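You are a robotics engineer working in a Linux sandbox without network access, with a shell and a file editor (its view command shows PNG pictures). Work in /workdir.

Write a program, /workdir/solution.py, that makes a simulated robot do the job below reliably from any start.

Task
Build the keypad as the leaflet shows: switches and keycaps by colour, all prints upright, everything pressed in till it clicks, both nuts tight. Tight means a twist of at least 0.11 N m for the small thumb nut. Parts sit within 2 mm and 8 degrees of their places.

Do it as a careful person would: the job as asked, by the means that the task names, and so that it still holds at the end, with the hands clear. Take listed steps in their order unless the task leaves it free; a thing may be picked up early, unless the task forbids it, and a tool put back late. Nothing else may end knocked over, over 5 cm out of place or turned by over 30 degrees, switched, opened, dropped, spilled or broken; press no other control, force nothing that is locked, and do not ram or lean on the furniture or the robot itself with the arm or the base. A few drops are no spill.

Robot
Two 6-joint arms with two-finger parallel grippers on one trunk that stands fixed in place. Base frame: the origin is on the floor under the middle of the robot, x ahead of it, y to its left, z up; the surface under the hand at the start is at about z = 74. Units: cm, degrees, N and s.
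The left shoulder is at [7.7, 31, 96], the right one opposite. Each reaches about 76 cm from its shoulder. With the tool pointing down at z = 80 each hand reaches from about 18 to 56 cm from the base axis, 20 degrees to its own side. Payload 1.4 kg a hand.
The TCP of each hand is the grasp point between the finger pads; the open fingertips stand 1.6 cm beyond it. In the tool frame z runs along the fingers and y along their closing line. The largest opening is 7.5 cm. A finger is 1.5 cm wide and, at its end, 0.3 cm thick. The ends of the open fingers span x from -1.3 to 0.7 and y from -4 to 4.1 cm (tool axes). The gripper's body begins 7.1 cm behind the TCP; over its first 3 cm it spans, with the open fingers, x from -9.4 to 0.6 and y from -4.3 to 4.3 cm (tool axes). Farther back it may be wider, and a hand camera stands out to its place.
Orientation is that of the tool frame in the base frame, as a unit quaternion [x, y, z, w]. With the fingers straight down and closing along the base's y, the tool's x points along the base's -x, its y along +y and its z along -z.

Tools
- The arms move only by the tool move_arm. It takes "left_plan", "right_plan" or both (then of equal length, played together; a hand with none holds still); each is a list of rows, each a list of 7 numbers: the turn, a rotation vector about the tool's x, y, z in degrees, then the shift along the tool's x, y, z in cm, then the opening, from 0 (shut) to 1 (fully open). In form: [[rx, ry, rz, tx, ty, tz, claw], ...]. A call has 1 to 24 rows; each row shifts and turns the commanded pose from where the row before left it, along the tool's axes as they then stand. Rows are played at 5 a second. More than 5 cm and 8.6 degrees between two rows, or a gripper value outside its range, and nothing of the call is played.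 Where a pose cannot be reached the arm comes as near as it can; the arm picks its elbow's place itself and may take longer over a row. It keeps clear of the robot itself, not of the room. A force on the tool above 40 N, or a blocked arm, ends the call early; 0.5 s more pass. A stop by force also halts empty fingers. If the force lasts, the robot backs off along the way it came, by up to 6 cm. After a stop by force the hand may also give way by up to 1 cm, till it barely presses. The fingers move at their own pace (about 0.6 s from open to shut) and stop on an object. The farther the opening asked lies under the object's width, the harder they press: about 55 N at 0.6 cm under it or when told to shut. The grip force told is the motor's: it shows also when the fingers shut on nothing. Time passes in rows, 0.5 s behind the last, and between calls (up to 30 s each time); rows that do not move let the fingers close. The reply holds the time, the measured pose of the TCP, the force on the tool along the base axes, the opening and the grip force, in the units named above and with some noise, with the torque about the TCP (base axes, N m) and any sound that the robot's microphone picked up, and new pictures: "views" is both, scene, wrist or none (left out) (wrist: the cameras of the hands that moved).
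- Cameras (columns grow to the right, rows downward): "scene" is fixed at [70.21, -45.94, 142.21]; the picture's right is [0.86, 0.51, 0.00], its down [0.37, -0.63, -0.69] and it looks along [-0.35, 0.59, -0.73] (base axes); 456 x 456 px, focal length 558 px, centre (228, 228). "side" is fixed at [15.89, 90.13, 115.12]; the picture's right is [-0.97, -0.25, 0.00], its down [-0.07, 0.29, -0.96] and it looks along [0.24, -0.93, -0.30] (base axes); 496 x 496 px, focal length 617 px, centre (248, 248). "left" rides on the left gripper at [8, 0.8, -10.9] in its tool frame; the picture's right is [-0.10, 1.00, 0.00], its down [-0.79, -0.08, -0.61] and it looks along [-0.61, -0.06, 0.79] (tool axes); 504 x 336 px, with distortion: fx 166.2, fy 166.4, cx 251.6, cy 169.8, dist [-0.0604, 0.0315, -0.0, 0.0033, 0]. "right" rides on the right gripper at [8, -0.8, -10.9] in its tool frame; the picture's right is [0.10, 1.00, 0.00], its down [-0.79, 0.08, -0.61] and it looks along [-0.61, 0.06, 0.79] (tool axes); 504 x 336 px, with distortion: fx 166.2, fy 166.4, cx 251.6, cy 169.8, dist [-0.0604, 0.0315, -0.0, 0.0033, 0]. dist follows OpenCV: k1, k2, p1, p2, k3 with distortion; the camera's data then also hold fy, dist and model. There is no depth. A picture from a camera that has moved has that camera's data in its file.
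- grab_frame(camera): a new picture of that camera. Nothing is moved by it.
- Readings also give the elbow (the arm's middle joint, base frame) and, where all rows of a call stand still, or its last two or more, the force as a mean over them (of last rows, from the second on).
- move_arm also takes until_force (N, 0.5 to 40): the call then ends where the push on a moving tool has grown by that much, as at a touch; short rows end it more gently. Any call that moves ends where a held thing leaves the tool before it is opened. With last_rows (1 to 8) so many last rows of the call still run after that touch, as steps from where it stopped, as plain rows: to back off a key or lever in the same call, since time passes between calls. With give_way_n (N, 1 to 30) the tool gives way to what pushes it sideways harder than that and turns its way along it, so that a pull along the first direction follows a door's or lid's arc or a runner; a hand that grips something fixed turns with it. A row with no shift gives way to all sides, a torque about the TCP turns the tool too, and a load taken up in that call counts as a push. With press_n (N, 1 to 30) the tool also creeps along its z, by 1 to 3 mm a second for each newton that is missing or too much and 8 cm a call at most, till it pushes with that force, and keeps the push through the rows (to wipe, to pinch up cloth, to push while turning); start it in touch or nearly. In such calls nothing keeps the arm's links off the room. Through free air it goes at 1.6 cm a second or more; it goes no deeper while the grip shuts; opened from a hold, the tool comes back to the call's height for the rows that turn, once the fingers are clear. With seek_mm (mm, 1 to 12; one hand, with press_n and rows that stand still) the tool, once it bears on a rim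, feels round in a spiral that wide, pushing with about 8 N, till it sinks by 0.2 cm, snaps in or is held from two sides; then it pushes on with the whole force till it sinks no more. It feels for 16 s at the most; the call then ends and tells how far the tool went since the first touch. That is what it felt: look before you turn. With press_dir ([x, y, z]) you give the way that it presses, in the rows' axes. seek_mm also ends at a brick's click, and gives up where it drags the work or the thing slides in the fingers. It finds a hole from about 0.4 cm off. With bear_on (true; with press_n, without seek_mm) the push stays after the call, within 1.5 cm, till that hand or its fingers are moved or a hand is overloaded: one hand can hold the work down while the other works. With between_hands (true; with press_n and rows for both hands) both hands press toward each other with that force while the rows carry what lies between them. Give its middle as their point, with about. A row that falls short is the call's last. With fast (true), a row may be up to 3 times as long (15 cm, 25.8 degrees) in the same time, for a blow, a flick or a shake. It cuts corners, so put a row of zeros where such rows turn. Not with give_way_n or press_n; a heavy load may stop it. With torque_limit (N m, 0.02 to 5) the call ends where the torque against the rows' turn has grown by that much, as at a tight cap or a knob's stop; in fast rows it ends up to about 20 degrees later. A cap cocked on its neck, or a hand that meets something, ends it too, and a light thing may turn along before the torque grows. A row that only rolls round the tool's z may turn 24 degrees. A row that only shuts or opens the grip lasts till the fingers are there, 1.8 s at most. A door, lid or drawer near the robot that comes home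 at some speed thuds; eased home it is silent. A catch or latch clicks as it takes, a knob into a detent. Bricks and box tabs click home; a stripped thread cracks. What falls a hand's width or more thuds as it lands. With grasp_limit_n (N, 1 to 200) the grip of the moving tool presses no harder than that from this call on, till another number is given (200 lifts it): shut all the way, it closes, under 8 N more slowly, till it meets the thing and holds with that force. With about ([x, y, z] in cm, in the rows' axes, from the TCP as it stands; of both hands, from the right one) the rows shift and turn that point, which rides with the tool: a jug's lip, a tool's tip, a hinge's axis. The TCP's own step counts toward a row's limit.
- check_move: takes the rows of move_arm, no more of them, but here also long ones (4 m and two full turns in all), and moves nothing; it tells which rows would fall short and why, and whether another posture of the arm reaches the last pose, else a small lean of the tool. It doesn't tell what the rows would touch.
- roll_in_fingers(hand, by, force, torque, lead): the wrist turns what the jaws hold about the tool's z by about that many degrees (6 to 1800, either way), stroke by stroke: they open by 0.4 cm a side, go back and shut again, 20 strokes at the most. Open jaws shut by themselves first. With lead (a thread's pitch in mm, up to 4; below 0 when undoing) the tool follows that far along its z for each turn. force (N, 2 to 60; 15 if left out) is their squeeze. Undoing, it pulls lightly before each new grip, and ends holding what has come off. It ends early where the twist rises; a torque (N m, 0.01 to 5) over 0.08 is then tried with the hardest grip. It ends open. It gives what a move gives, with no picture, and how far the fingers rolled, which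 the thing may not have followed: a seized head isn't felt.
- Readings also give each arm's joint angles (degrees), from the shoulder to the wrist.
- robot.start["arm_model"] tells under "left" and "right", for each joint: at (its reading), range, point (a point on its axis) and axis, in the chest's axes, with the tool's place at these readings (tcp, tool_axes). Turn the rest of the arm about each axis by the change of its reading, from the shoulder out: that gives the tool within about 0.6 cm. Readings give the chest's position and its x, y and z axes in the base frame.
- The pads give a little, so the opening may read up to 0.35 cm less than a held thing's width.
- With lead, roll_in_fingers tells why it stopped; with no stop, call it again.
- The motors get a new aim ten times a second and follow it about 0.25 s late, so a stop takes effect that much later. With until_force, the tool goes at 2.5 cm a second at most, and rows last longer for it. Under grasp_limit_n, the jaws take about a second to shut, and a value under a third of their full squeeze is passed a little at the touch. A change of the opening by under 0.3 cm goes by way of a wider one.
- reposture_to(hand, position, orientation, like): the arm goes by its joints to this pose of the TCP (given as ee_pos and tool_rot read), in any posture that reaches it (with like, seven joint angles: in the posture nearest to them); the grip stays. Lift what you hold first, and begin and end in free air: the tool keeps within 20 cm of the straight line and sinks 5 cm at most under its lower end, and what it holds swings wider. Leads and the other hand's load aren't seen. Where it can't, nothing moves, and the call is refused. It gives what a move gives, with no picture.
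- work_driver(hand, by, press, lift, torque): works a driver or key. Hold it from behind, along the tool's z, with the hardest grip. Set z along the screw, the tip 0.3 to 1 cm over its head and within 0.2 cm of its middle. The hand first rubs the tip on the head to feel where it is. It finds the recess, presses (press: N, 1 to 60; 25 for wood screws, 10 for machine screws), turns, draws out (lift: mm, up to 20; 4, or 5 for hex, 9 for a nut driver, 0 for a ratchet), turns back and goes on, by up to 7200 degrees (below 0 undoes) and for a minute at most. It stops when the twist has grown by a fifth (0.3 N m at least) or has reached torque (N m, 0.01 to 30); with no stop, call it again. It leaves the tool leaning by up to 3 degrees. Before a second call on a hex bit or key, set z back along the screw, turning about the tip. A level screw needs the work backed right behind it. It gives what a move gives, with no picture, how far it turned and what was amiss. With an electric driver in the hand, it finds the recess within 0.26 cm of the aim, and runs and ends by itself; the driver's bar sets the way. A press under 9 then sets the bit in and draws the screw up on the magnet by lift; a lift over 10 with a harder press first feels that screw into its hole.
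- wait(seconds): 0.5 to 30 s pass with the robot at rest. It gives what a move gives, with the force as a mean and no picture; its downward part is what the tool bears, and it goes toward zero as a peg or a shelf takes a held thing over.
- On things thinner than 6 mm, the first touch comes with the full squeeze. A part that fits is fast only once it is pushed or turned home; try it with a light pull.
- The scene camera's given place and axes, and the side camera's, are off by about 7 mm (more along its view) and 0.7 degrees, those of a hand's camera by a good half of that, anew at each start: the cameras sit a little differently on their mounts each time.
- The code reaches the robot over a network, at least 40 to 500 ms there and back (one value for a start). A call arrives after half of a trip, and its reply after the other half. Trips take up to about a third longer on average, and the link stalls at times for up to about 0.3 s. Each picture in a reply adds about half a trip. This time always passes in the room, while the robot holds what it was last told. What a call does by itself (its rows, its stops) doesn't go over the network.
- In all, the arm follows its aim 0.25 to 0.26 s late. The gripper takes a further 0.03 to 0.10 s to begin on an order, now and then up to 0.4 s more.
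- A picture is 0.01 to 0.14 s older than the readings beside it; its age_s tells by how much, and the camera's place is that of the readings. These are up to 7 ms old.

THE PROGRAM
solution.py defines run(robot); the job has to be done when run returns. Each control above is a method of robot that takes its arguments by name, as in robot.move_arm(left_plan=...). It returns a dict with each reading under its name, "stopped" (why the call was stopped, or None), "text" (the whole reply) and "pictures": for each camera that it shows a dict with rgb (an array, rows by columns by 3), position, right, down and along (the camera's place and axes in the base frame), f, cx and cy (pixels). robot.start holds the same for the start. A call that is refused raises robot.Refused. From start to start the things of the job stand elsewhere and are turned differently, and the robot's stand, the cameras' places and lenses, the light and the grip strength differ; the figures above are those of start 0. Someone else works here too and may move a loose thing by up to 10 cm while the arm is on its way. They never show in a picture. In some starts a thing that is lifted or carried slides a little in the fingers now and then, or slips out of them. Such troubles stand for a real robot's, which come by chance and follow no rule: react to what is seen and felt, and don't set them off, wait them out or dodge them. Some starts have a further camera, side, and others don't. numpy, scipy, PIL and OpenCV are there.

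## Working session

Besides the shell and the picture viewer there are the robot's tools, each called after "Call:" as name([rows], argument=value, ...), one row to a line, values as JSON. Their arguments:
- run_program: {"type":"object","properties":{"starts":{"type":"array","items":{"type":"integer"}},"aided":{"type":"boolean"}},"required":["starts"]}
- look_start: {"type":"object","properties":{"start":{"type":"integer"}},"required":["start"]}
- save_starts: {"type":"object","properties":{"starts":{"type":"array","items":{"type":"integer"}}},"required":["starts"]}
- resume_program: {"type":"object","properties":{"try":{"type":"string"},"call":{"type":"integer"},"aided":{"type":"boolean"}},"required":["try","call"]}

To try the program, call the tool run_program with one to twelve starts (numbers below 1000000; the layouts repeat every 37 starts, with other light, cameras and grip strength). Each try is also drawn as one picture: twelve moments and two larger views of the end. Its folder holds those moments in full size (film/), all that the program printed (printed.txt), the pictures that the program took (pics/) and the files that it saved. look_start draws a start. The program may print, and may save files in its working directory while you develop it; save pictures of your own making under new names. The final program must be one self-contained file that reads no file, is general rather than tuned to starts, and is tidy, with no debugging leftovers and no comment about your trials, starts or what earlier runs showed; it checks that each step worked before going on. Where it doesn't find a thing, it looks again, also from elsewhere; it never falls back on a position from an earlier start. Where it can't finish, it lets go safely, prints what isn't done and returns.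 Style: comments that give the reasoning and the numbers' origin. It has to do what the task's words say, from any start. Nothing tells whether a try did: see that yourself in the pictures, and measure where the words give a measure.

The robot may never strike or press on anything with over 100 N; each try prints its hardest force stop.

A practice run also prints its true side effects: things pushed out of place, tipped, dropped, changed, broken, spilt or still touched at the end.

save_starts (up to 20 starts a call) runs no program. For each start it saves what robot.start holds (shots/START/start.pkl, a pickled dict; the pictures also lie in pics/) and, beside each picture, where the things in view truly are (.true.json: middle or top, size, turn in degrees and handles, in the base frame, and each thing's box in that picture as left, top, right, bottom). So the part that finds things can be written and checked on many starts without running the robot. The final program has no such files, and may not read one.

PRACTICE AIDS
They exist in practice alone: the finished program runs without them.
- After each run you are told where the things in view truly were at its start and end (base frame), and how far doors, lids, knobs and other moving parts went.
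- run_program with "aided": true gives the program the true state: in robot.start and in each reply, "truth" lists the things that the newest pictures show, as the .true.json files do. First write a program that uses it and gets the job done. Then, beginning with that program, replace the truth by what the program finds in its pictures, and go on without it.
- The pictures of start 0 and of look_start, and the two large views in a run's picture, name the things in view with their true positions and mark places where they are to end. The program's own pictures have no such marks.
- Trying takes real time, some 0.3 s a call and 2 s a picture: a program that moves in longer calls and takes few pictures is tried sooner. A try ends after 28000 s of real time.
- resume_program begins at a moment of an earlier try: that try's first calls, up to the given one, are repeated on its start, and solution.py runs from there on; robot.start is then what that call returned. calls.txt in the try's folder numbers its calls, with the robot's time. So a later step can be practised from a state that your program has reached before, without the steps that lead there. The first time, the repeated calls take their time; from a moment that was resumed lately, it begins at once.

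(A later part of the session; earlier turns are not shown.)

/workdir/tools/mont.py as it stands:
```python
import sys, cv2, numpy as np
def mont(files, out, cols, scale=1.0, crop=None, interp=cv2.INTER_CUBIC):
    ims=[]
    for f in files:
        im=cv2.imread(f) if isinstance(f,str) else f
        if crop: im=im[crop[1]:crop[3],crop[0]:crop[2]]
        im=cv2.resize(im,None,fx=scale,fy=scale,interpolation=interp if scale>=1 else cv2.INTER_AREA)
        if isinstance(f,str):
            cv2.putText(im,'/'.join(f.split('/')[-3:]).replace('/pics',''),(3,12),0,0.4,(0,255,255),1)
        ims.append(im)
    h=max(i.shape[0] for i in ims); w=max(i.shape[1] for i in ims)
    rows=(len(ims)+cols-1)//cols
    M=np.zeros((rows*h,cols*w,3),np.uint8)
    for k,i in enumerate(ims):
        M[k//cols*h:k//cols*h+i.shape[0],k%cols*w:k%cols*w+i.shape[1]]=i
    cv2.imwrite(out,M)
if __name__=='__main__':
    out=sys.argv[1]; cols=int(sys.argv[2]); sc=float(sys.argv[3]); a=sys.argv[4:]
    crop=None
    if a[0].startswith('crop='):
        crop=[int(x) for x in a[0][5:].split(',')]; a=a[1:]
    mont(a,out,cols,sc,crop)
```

View /workdir/v/a.png

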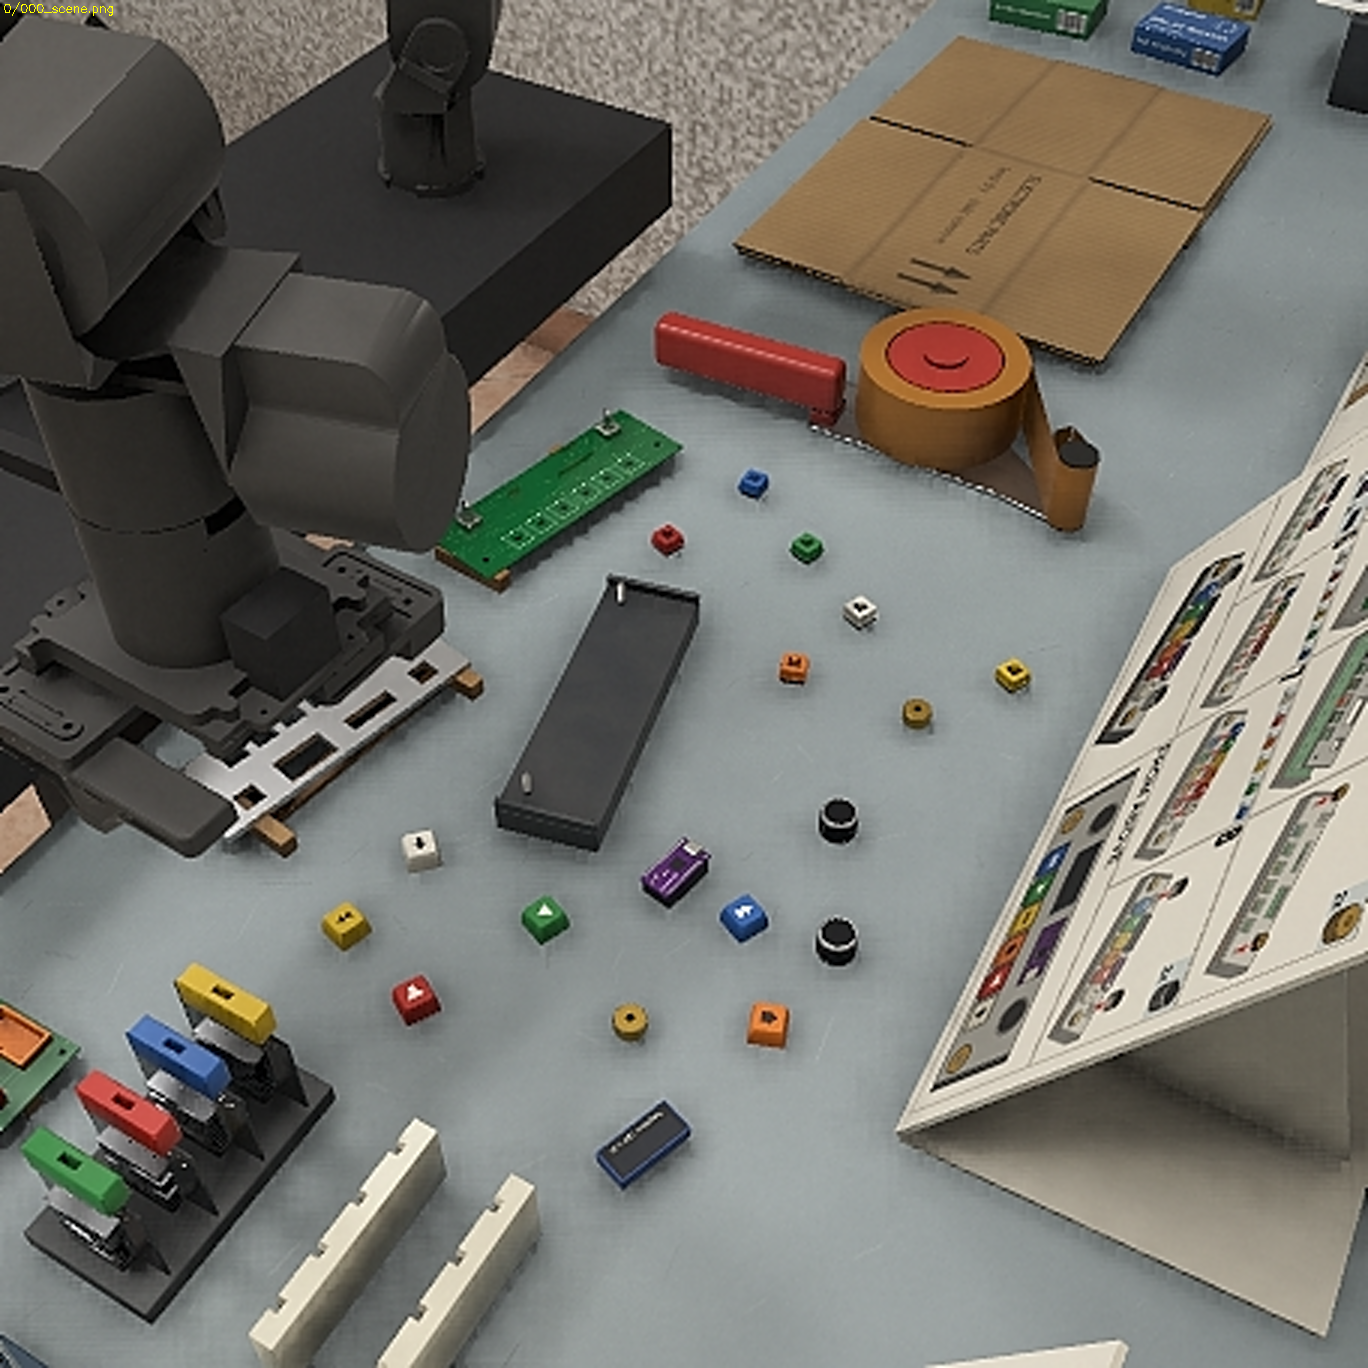

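View /workdir/v/b.png

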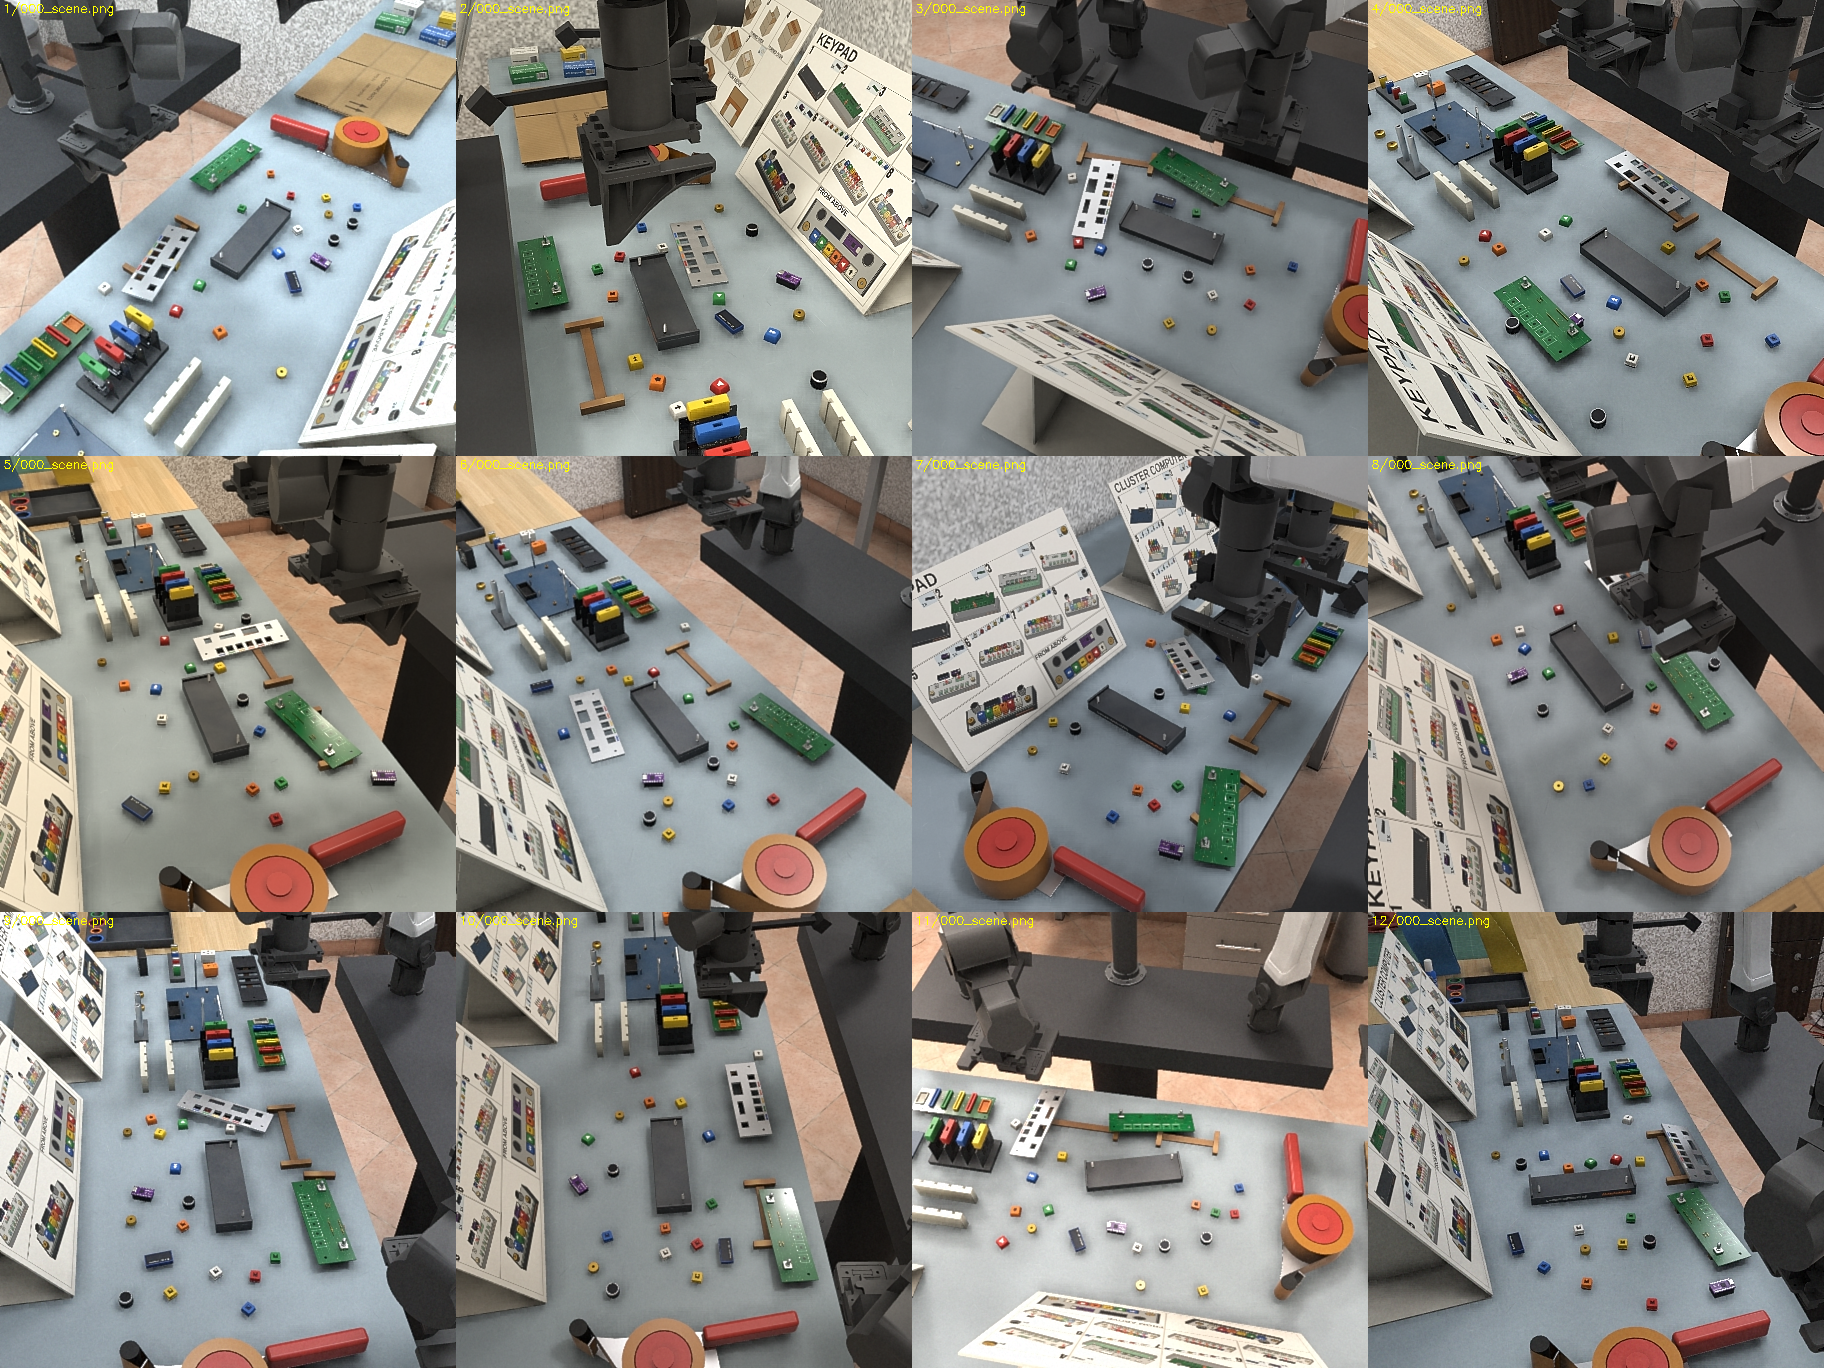

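View /workdir/v/c.png

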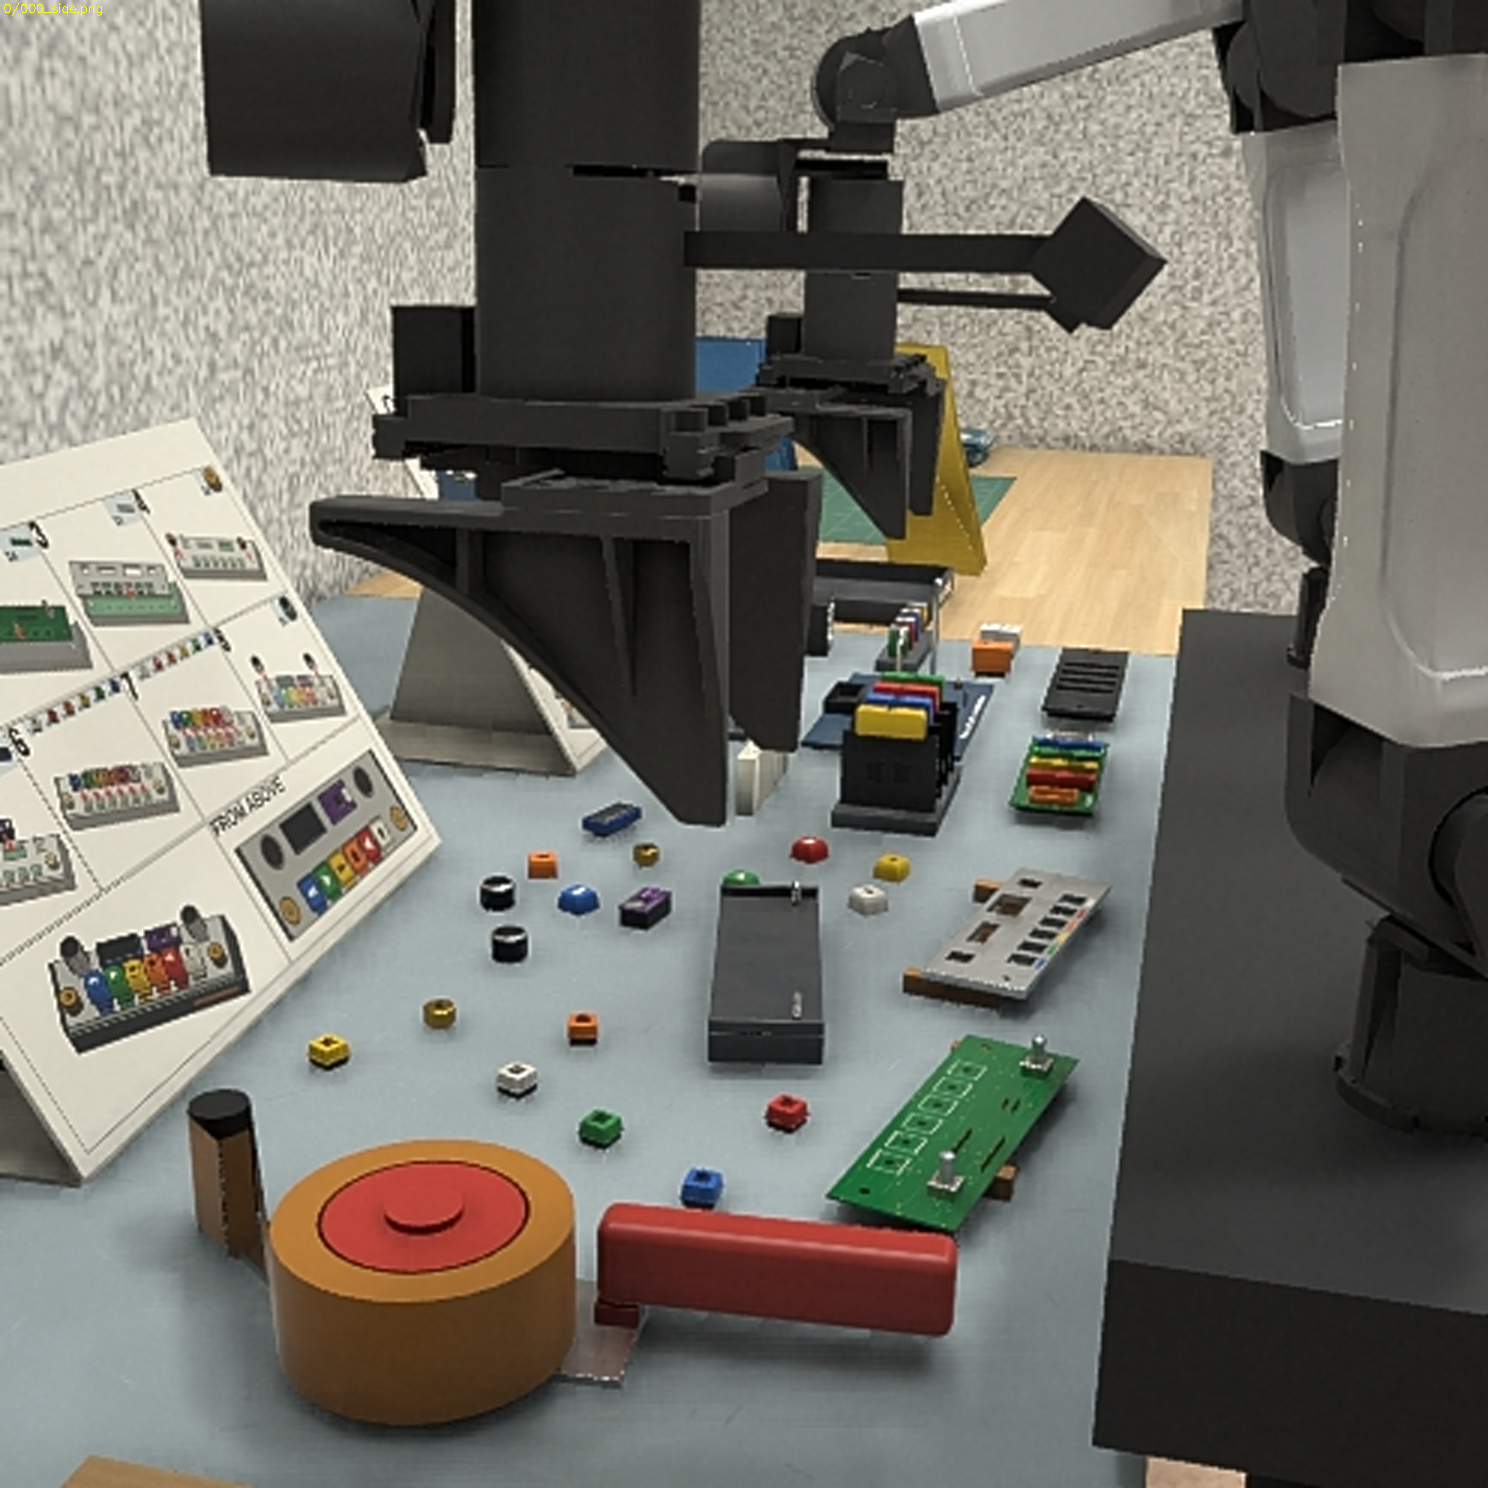

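Call:
save_starts(starts=[20,21,22,23,24,25,26])

```text
shots/20: start.pkl, pics/000_scene.true.json, pics/000_right.true.json, pics/000_left.true.json, pics/000_side.true.json
shots/21: start.pkl, pics/000_scene.true.json, pics/000_right.true.json, pics/000_left.true.json, pics/000_side.true.json
shots/22: start.pkl, pics/000_scene.true.json, pics/000_right.true.json, pics/000_left.true.json, pics/000_side.true.json
shots/23: start.pkl, pics/000_scene.true.json, pics/000_right.true.json, pics/000_left.true.json, pics/000_side.true.json
shots/24: start.pkl, pics/000_scene.true.json, pics/000_right.true.json, pics/000_left.true.json, pics/000_side.true.json
shots/25: start.pkl, pics/000_scene.true.json, pics/000_right.true.json, pics/000_left.true.json, pics/000_side.true.json
shots/26: start.pkl, pics/000_scene.true.json, pics/000_right.true.json, pics/000_left.true.json, pics/000_side.true.json
```

```bash
cd /workdir; cat > tools/tab.py <<'E'
import json,glob,pickle,numpy as np,sys
for s in range(20):
    T={}
    for f in glob.glob(f'shots/{s}/pics/*.true.json'):
        for t in json.load(open(f))['things']:
            T[(t['name'],tuple(t['centre']))]=t
    d=pickle.load(open(f'shots/{s}/start.pkl','rb'))
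    print('==',s,len(T),d['left_ee_pos'],d['right_ee_pos'],d['chest position'],list(d['pictures']), d['pictures']['scene']['position'], d['pictures']['scene']['f'],d['pictures']['scene']['rgb'].shape,d['pictures']['left']['f'],d['pictures']['left']['rgb'].shape)
    for k,t in T.items():
        if k[0] in('keypad base','keypad circuit board','switch plate'): print('   ',t['name'],t['centre'],t['yaw'],t['tilt'],t['foot_top_z'])
    if s<3: print(sorted(k[0] for k in T))
E
python3 tools/tab.py
```

```text
== 0 16 [27.27, 44.59, 101.13] [33.04, -21.49, 96.04] [-0.0, 0.02, 96.01] ['scene', 'right', 'left', 'side'] [ 70.21 -45.94 142.21] 557.6 (456, 456, 3) 166.2 (336, 504, 3)
    keypad base [35.6, 3.5, 75.7] -77.0 0 [74.0, 77.3]
    keypad circuit board [23.5, 17.3, 76.2] 78.0 0 [75.2, 77.3]
    switch plate [23.2, -5.3, 75.4] -102.0 0 [75.2, 75.7]
['black knob', 'black knob', 'blue display module', 'blue key switch', 'blue keycap', 'green key switch', 'green keycap', 'keypad base', 'keypad circuit board', 'orange key switch', 'purple controller module', 'small thumb nut', 'small thumb nut', 'switch plate', 'yellow key switch', 'yellow keycap']
== 1 16 [27.12, 45.13, 95.64] [30.47, -12.95, 96.07] [0.0, -0.01, 96.0] ['scene', 'right', 'left', 'side'] [ 77.44 -48.48 142.44] 506.5 (456, 456, 3) 166.2 (336, 504, 3)
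    keypad base [46.0, 2.8, 75.7] -90.0 0 [74.0, 77.3]
    keypad circuit board [30.7, 16.8, 76.2] -95.0 0 [75.2, 77.3]
    switch plate [36.2, -10.7, 75.3] -77.0 4 [74.4, 76.3]
['black knob', 'black knob', 'blue display module', 'blue key switch', 'blue keycap', 'green key switch', 'green keycap', 'keypad base', 'keypad circuit board', 'orange key switch', 'purple controller module', 'small thumb nut', 'small thumb nut', 'switch plate', 'yellow key switch', 'yellow keycap']
== 2 16 [35.12, 18.12, 96.22] [25.9, -8.21, 100.91] [0.01, 0.01, 96.0] ['scene', 'right', 'left', 'side'] [ 19.51 -59.68 133.77] 626.4 (456, 456, 3) 166.2 (336, 504, 3)
    keypad base [35.3, 6.0, 75.7] -90.0 0 [74.0, 77.3]
    keypad circuit board [19.6, 17.1, 76.2] -89.0 0 [75.2, 77.3]
    switch plate [43.7, 16.3, 74.2] -94.0 0 [74.0, 74.5]
['black knob', 'black knob', 'blue display module', 'blue key switch', 'blue keycap', 'green key switch', 'green keycap', 'keypad base', 'keypad circuit board', 'orange key switch', 'purple controller module', 'small thumb nut', 'small thumb nut', 'switch plate', 'yellow key switch', 'yellow keycap']
== 3 16 [27.31, 1.92, 96.18] [29.65, -26.03, 96.01] [0.01, -0.01, 96.0] ['scene', 'right', 'left', 'side'] [ 86.64  10.87 157.21] 551.9 (456, 456, 3) 166.2 (336, 504, 3)
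    keypad base [36.0, -7.2, 75.7] -90.0 0 [74.0, 77.3]
    keypad circuit board [22.5, -8.4, 76.2] 77.0 0 [75.2, 77.3]
    switch plate [34.5, -22.6, 75.2] -166.0 6 [74.0, 76.4]
== 4 16 [30.12, 14.3, 96.07] [31.01, -12.08, 98.26] [-0.0, 0.02, 96.0] ['scene', 'right', 'left', 'side'] [ 85.2   46.29 138.61] 575.7 (456, 456, 3) 166.2 (336, 504, 3)
    keypad base [41.6, 3.8, 75.7] -87.0 0 [74.0, 77.3]
    keypad circuit board [57.4, 1.6, 76.0] 87.0 6 [74.0, 78.0]
    switch plate [24.7, -10.6, 75.3] -91.0 4 [74.5, 76.2]
== 5 16 [35.53, 22.69, 98.15] [31.83, -9.85, 96.14] [-0.0, 0.02, 95.97] ['scene', 'right', 'left', 'side'] [ 72.42  73.3  137.59] 578.6 (456, 456, 3) 166.2 (336, 504, 3)
    keypad base [52.1, 9.0, 75.7] -91.0 0 [74.0, 77.3]
    keypad circuit board [38.9, 16.5, 76.2] -77.0 0 [75.2, 77.3]
    switch plate [40.9, -8.5, 75.3] -178.0 12 [74.4, 76.2]
== 6 16 [29.39, 41.44, 95.85] [28.67, -16.79, 102.02] [0.0, 0.01, 96.02] ['scene', 'right', 'left', 'side'] [ 84.97  55.75 149.27] 626.4 (456, 456, 3) 166.2 (336, 504, 3)
    keypad base [46.5, -8.2, 75.7] -93.0 0 [74.0, 77.3]
    keypad circuit board [30.4, 3.8, 76.2] -82.0 0 [75.2, 77.3]
    switch plate [57.0, -14.8, 74.2] -102.0 0 [74.0, 74.5]
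== 7 16 [30.41, 13.74, 100.75] [31.13, -11.72, 96.2] [-0.0, -0.01, 96.0] ['scene', 'right', 'left', 'side'] [ 14.36  62.28 139.58] 513.3 (456, 456, 3) 166.2 (336, 504, 3)
    keypad base [52.2, 10.1, 75.7] 176.0 0 [74.0, 77.3]
    keypad circuit board [30.9, 19.0, 76.2] -66.0 0 [75.2, 77.3]
    switch plate [53.1, -8.6, 75.3] 141.0 8 [74.0, 76.6]
== 8 16 [33.64, 20.69, 96.1] [31.94, -9.4, 96.13] [0.0, 0.01, 96.0] ['scene', 'right', 'left', 'side'] [ 68.99  59.06 154.99] 572.5 (456, 456, 3) 166.2 (336, 504, 3)
    keypad base [42.0, 6.9, 75.7] -85.0 0 [74.0, 77.3]
    keypad circuit board [29.0, 18.3, 76.2] -90.0 0 [75.2, 77.3]
    switch plate [28.3, -7.0, 75.4] -86.0 0 [75.2, 75.7]
== 9 16 [25.81, 46.9, 95.92] [30.07, -14.47, 96.06] [0.0, -0.02, 95.99] ['scene', 'right', 'left', 'side'] [ 53.49  73.12 150.42] 620.1 (456, 456, 3) 166.2 (336, 504, 3)
    keypad base [46.0, 7.8, 75.7] -90.0 0 [74.0, 77.3]
    keypad circuit board [32.4, 16.5, 76.2] 92.0 4 [74.5, 77.8]
    switch plate [44.3, -9.6, 75.2] 153.0 8 [74.0, 76.4]
== 10 16 [24.26, 48.37, 98.26] [32.41, -7.96, 96.17] [-0.02, 0.0, 96.0] ['scene', 'right', 'left', 'side'] [ 50.03  66.65 160.63] 626.4 (456, 456, 3) 166.2 (336, 504, 3)
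    keypad base [47.1, 8.7, 75.7] -90.0 0 [74.0, 77.3]
    keypad circuit board [30.1, 22.9, 76.1] -88.0 8 [74.0, 78.2]
    switch plate [32.3, -4.0, 75.4] -89.0 0 [75.2, 75.7]
== 11 16 [25.24, 47.66, 98.06] [31.84, -9.6, 96.08] [-0.0, -0.0, 96.01] ['scene', 'right', 'left', 'side'] [ 86.3   18.27 157.77] 511.5 (456, 456, 3) 166.2 (336, 504, 3)
    keypad base [38.3, 9.2, 75.7] -74.0 0 [74.0, 77.3]
    keypad circuit board [26.3, 10.7, 76.3] 102.0 16 [74.0, 78.5]
    switch plate [30.0, -11.3, 75.2] -7.0 14 [74.0, 76.3]
== 12 16 [28.19, 43.41, 99.42] [31.95, -23.13, 101.08] [-0.01, 0.0, 96.0] ['scene', 'right', 'left', 'side'] [ 58.81  74.47 144.4 ] 626.4 (456, 456, 3) 166.2 (336, 504, 3)
    keypad base [45.1, -6.7, 75.7] 178.0 0 [74.0, 77.3]
    keypad circuit board [27.5, 6.9, 76.2] -80.0 0 [75.2, 77.3]
    switch plate [24.4, -11.8, 75.2] 91.0 18 [74.0, 76.4]
== 13 16 [30.44, 13.65, 99.68] [30.88, -12.46, 96.11] [0.0, -0.01, 95.98] ['scene', 'right', 'left', 'side'] [ 76.63  78.93 164.24] 626.4 (456, 456, 3) 166.2 (336, 504, 3)
    keypad base [33.6, 9.6, 75.7] -98.0 0 [74.0, 77.3]
    keypad circuit board [20.5, 20.4, 76.2] -103.0 0 [75.2, 77.3]
    switch plate [33.4, -6.9, 75.3] -10.0 0 [75.1, 75.6]
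== 14 16 [27.29, 2.13, 96.2] [31.78, -23.01, 101.52] [0.0, 0.01, 96.0] ['scene', 'right', 'left', 'side'] [ 85.95 -52.92 134.44] 518.8 (456, 456, 3) 166.2 (336, 504, 3)
    keypad base [38.8, -8.9, 75.7] -92.0 0 [74.0, 77.3]
    keypad circuit board [37.1, -24.2, 76.1] 176.0 0 [75.1, 77.2]
    switch plate [22.7, 1.4, 75.4] -106.0 5 [74.5, 76.4]
== 15 16 [31.98, 9.94, 96.09] [31.26, -23.91, 96.05] [-0.01, -0.01, 96.01] ['scene', 'right', 'left', 'side'] [ 85.01  72.13 166.32] 626.4 (456, 456, 3) 166.2 (336, 504, 3)
    keypad base [41.0, -2.2, 75.7] -90.0 0 [74.0, 77.3]
    keypad circuit board [27.7, 7.4, 76.2] -81.0 0 [75.2, 77.3]
    switch plate [29.3, -12.7, 75.4] -96.0 0 [75.2, 75.7]
== 16 16 [33.19, 21.34, 96.05] [26.97, -3.64, 96.07] [0.02, -0.0, 96.02] ['scene', 'right', 'left', 'side'] [ 79.75 -14.87 148.47] 514.7 (456, 456, 3) 166.2 (336, 504, 3)
    keypad base [37.2, 12.2, 75.7] -87.0 0 [74.0, 77.3]
    keypad circuit board [23.1, 25.8, 76.2] -91.0 0 [75.2, 77.3]
    switch plate [24.2, -2.1, 75.2] 88.0 3 [74.5, 76.0]
== 17 16 [34.53, 19.27, 96.06] [31.32, -11.95, 96.11] [-0.01, -0.01, 96.01] ['scene', 'right', 'left', 'side'] [ 85.94 -37.87 138.26] 498.0 (456, 456, 3) 166.2 (336, 504, 3)
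    keypad base [39.8, 8.7, 75.7] -102.0 0 [74.0, 77.3]
    keypad circuit board [28.6, 14.8, 76.2] -90.0 0 [75.2, 77.3]
    switch plate [50.8, -9.3, 74.2] 173.0 0 [74.0, 74.5]
== 18 16 [28.0, 44.26, 95.93] [30.02, -14.45, 99.45] [-0.0, 0.0, 96.0] ['scene', 'right', 'left', 'side'] [ 54.39  84.17 142.01] 626.4 (456, 456, 3) 166.2 (336, 504, 3)
    keypad base [46.0, 2.8, 75.7] -90.0 0 [74.0, 77.3]
    keypad circuit board [33.0, 12.2, 76.2] -98.0 0 [75.2, 77.3]
    switch plate [38.1, -12.3, 75.3] -179.0 9 [74.4, 76.1]
== 19 16 [31.39, 11.91, 96.18] [30.08, -14.56, 99.44] [-0.0, -0.01, 96.0] ['scene', 'right', 'left', 'side'] [ 70.06   2.94 164.44] 588.3 (456, 456, 3) 166.2 (336, 504, 3)
    keypad base [48.7, -2.7, 75.7] 82.0 0 [74.0, 77.3]
    keypad circuit board [26.8, 12.7, 76.0] -96.0 19 [74.0, 78.0]
    switch plate [35.1, -18.5, 75.4] -3.0 1 [75.1, 75.8]
```

Call:
save_starts(starts=[27,28,29,30,31,32,33,34,35,36])

```text
shots/27: start.pkl, pics/000_scene.true.json, pics/000_right.true.json, pics/000_left.true.json, pics/000_side.true.json
shots/28: start.pkl, pics/000_scene.true.json, pics/000_right.true.json, pics/000_left.true.json, pics/000_side.true.json
shots/29: start.pkl, pics/000_scene.true.json, pics/000_right.true.json, pics/000_left.true.json, pics/000_side.true.json
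shots/30: start.pkl, pics/000_scene.true.json, pics/000_right.true.json, pics/000_left.true.json, pics/000_side.true.json
shots/31: start.pkl, pics/000_scene.true.json, pics/000_right.true.json, pics/000_left.true.json, pics/000_side.true.json
shots/32: start.pkl, pics/000_scene.true.json, pics/000_right.true.json, pics/000_left.true.json, pics/000_side.true.json
shots/33: start.pkl, pics/000_scene.true.json, pics/000_right.true.json, pics/000_left.true.json, pics/000_side.true.json
shots/34: start.pkl, pics/000_scene.true.json, pics/000_right.true.json, pics/000_left.true.json, pics/000_side.true.json
shots/35: start.pkl, pics/000_scene.true.json, pics/000_right.true.json, pics/000_left.true.json, pics/000_side.true.json
shots/36: start.pkl, pics/000_scene.true.json, pics/000_right.true.json, pics/000_left.true.json, pics/000_side.true.json
```

```bash
cd /workdir; python3 tools/mont.py v/b.png 4 1 shots/{13,14,15,16,17,18,19,20,21,22,23,24}/pics/000_scene.png;  python3 tools/mont.py v/c.png 3 1.2 shots/{1,2,3,4,5,6,7,8,9}/pics/000_side.png
```

```text
(no output)
```

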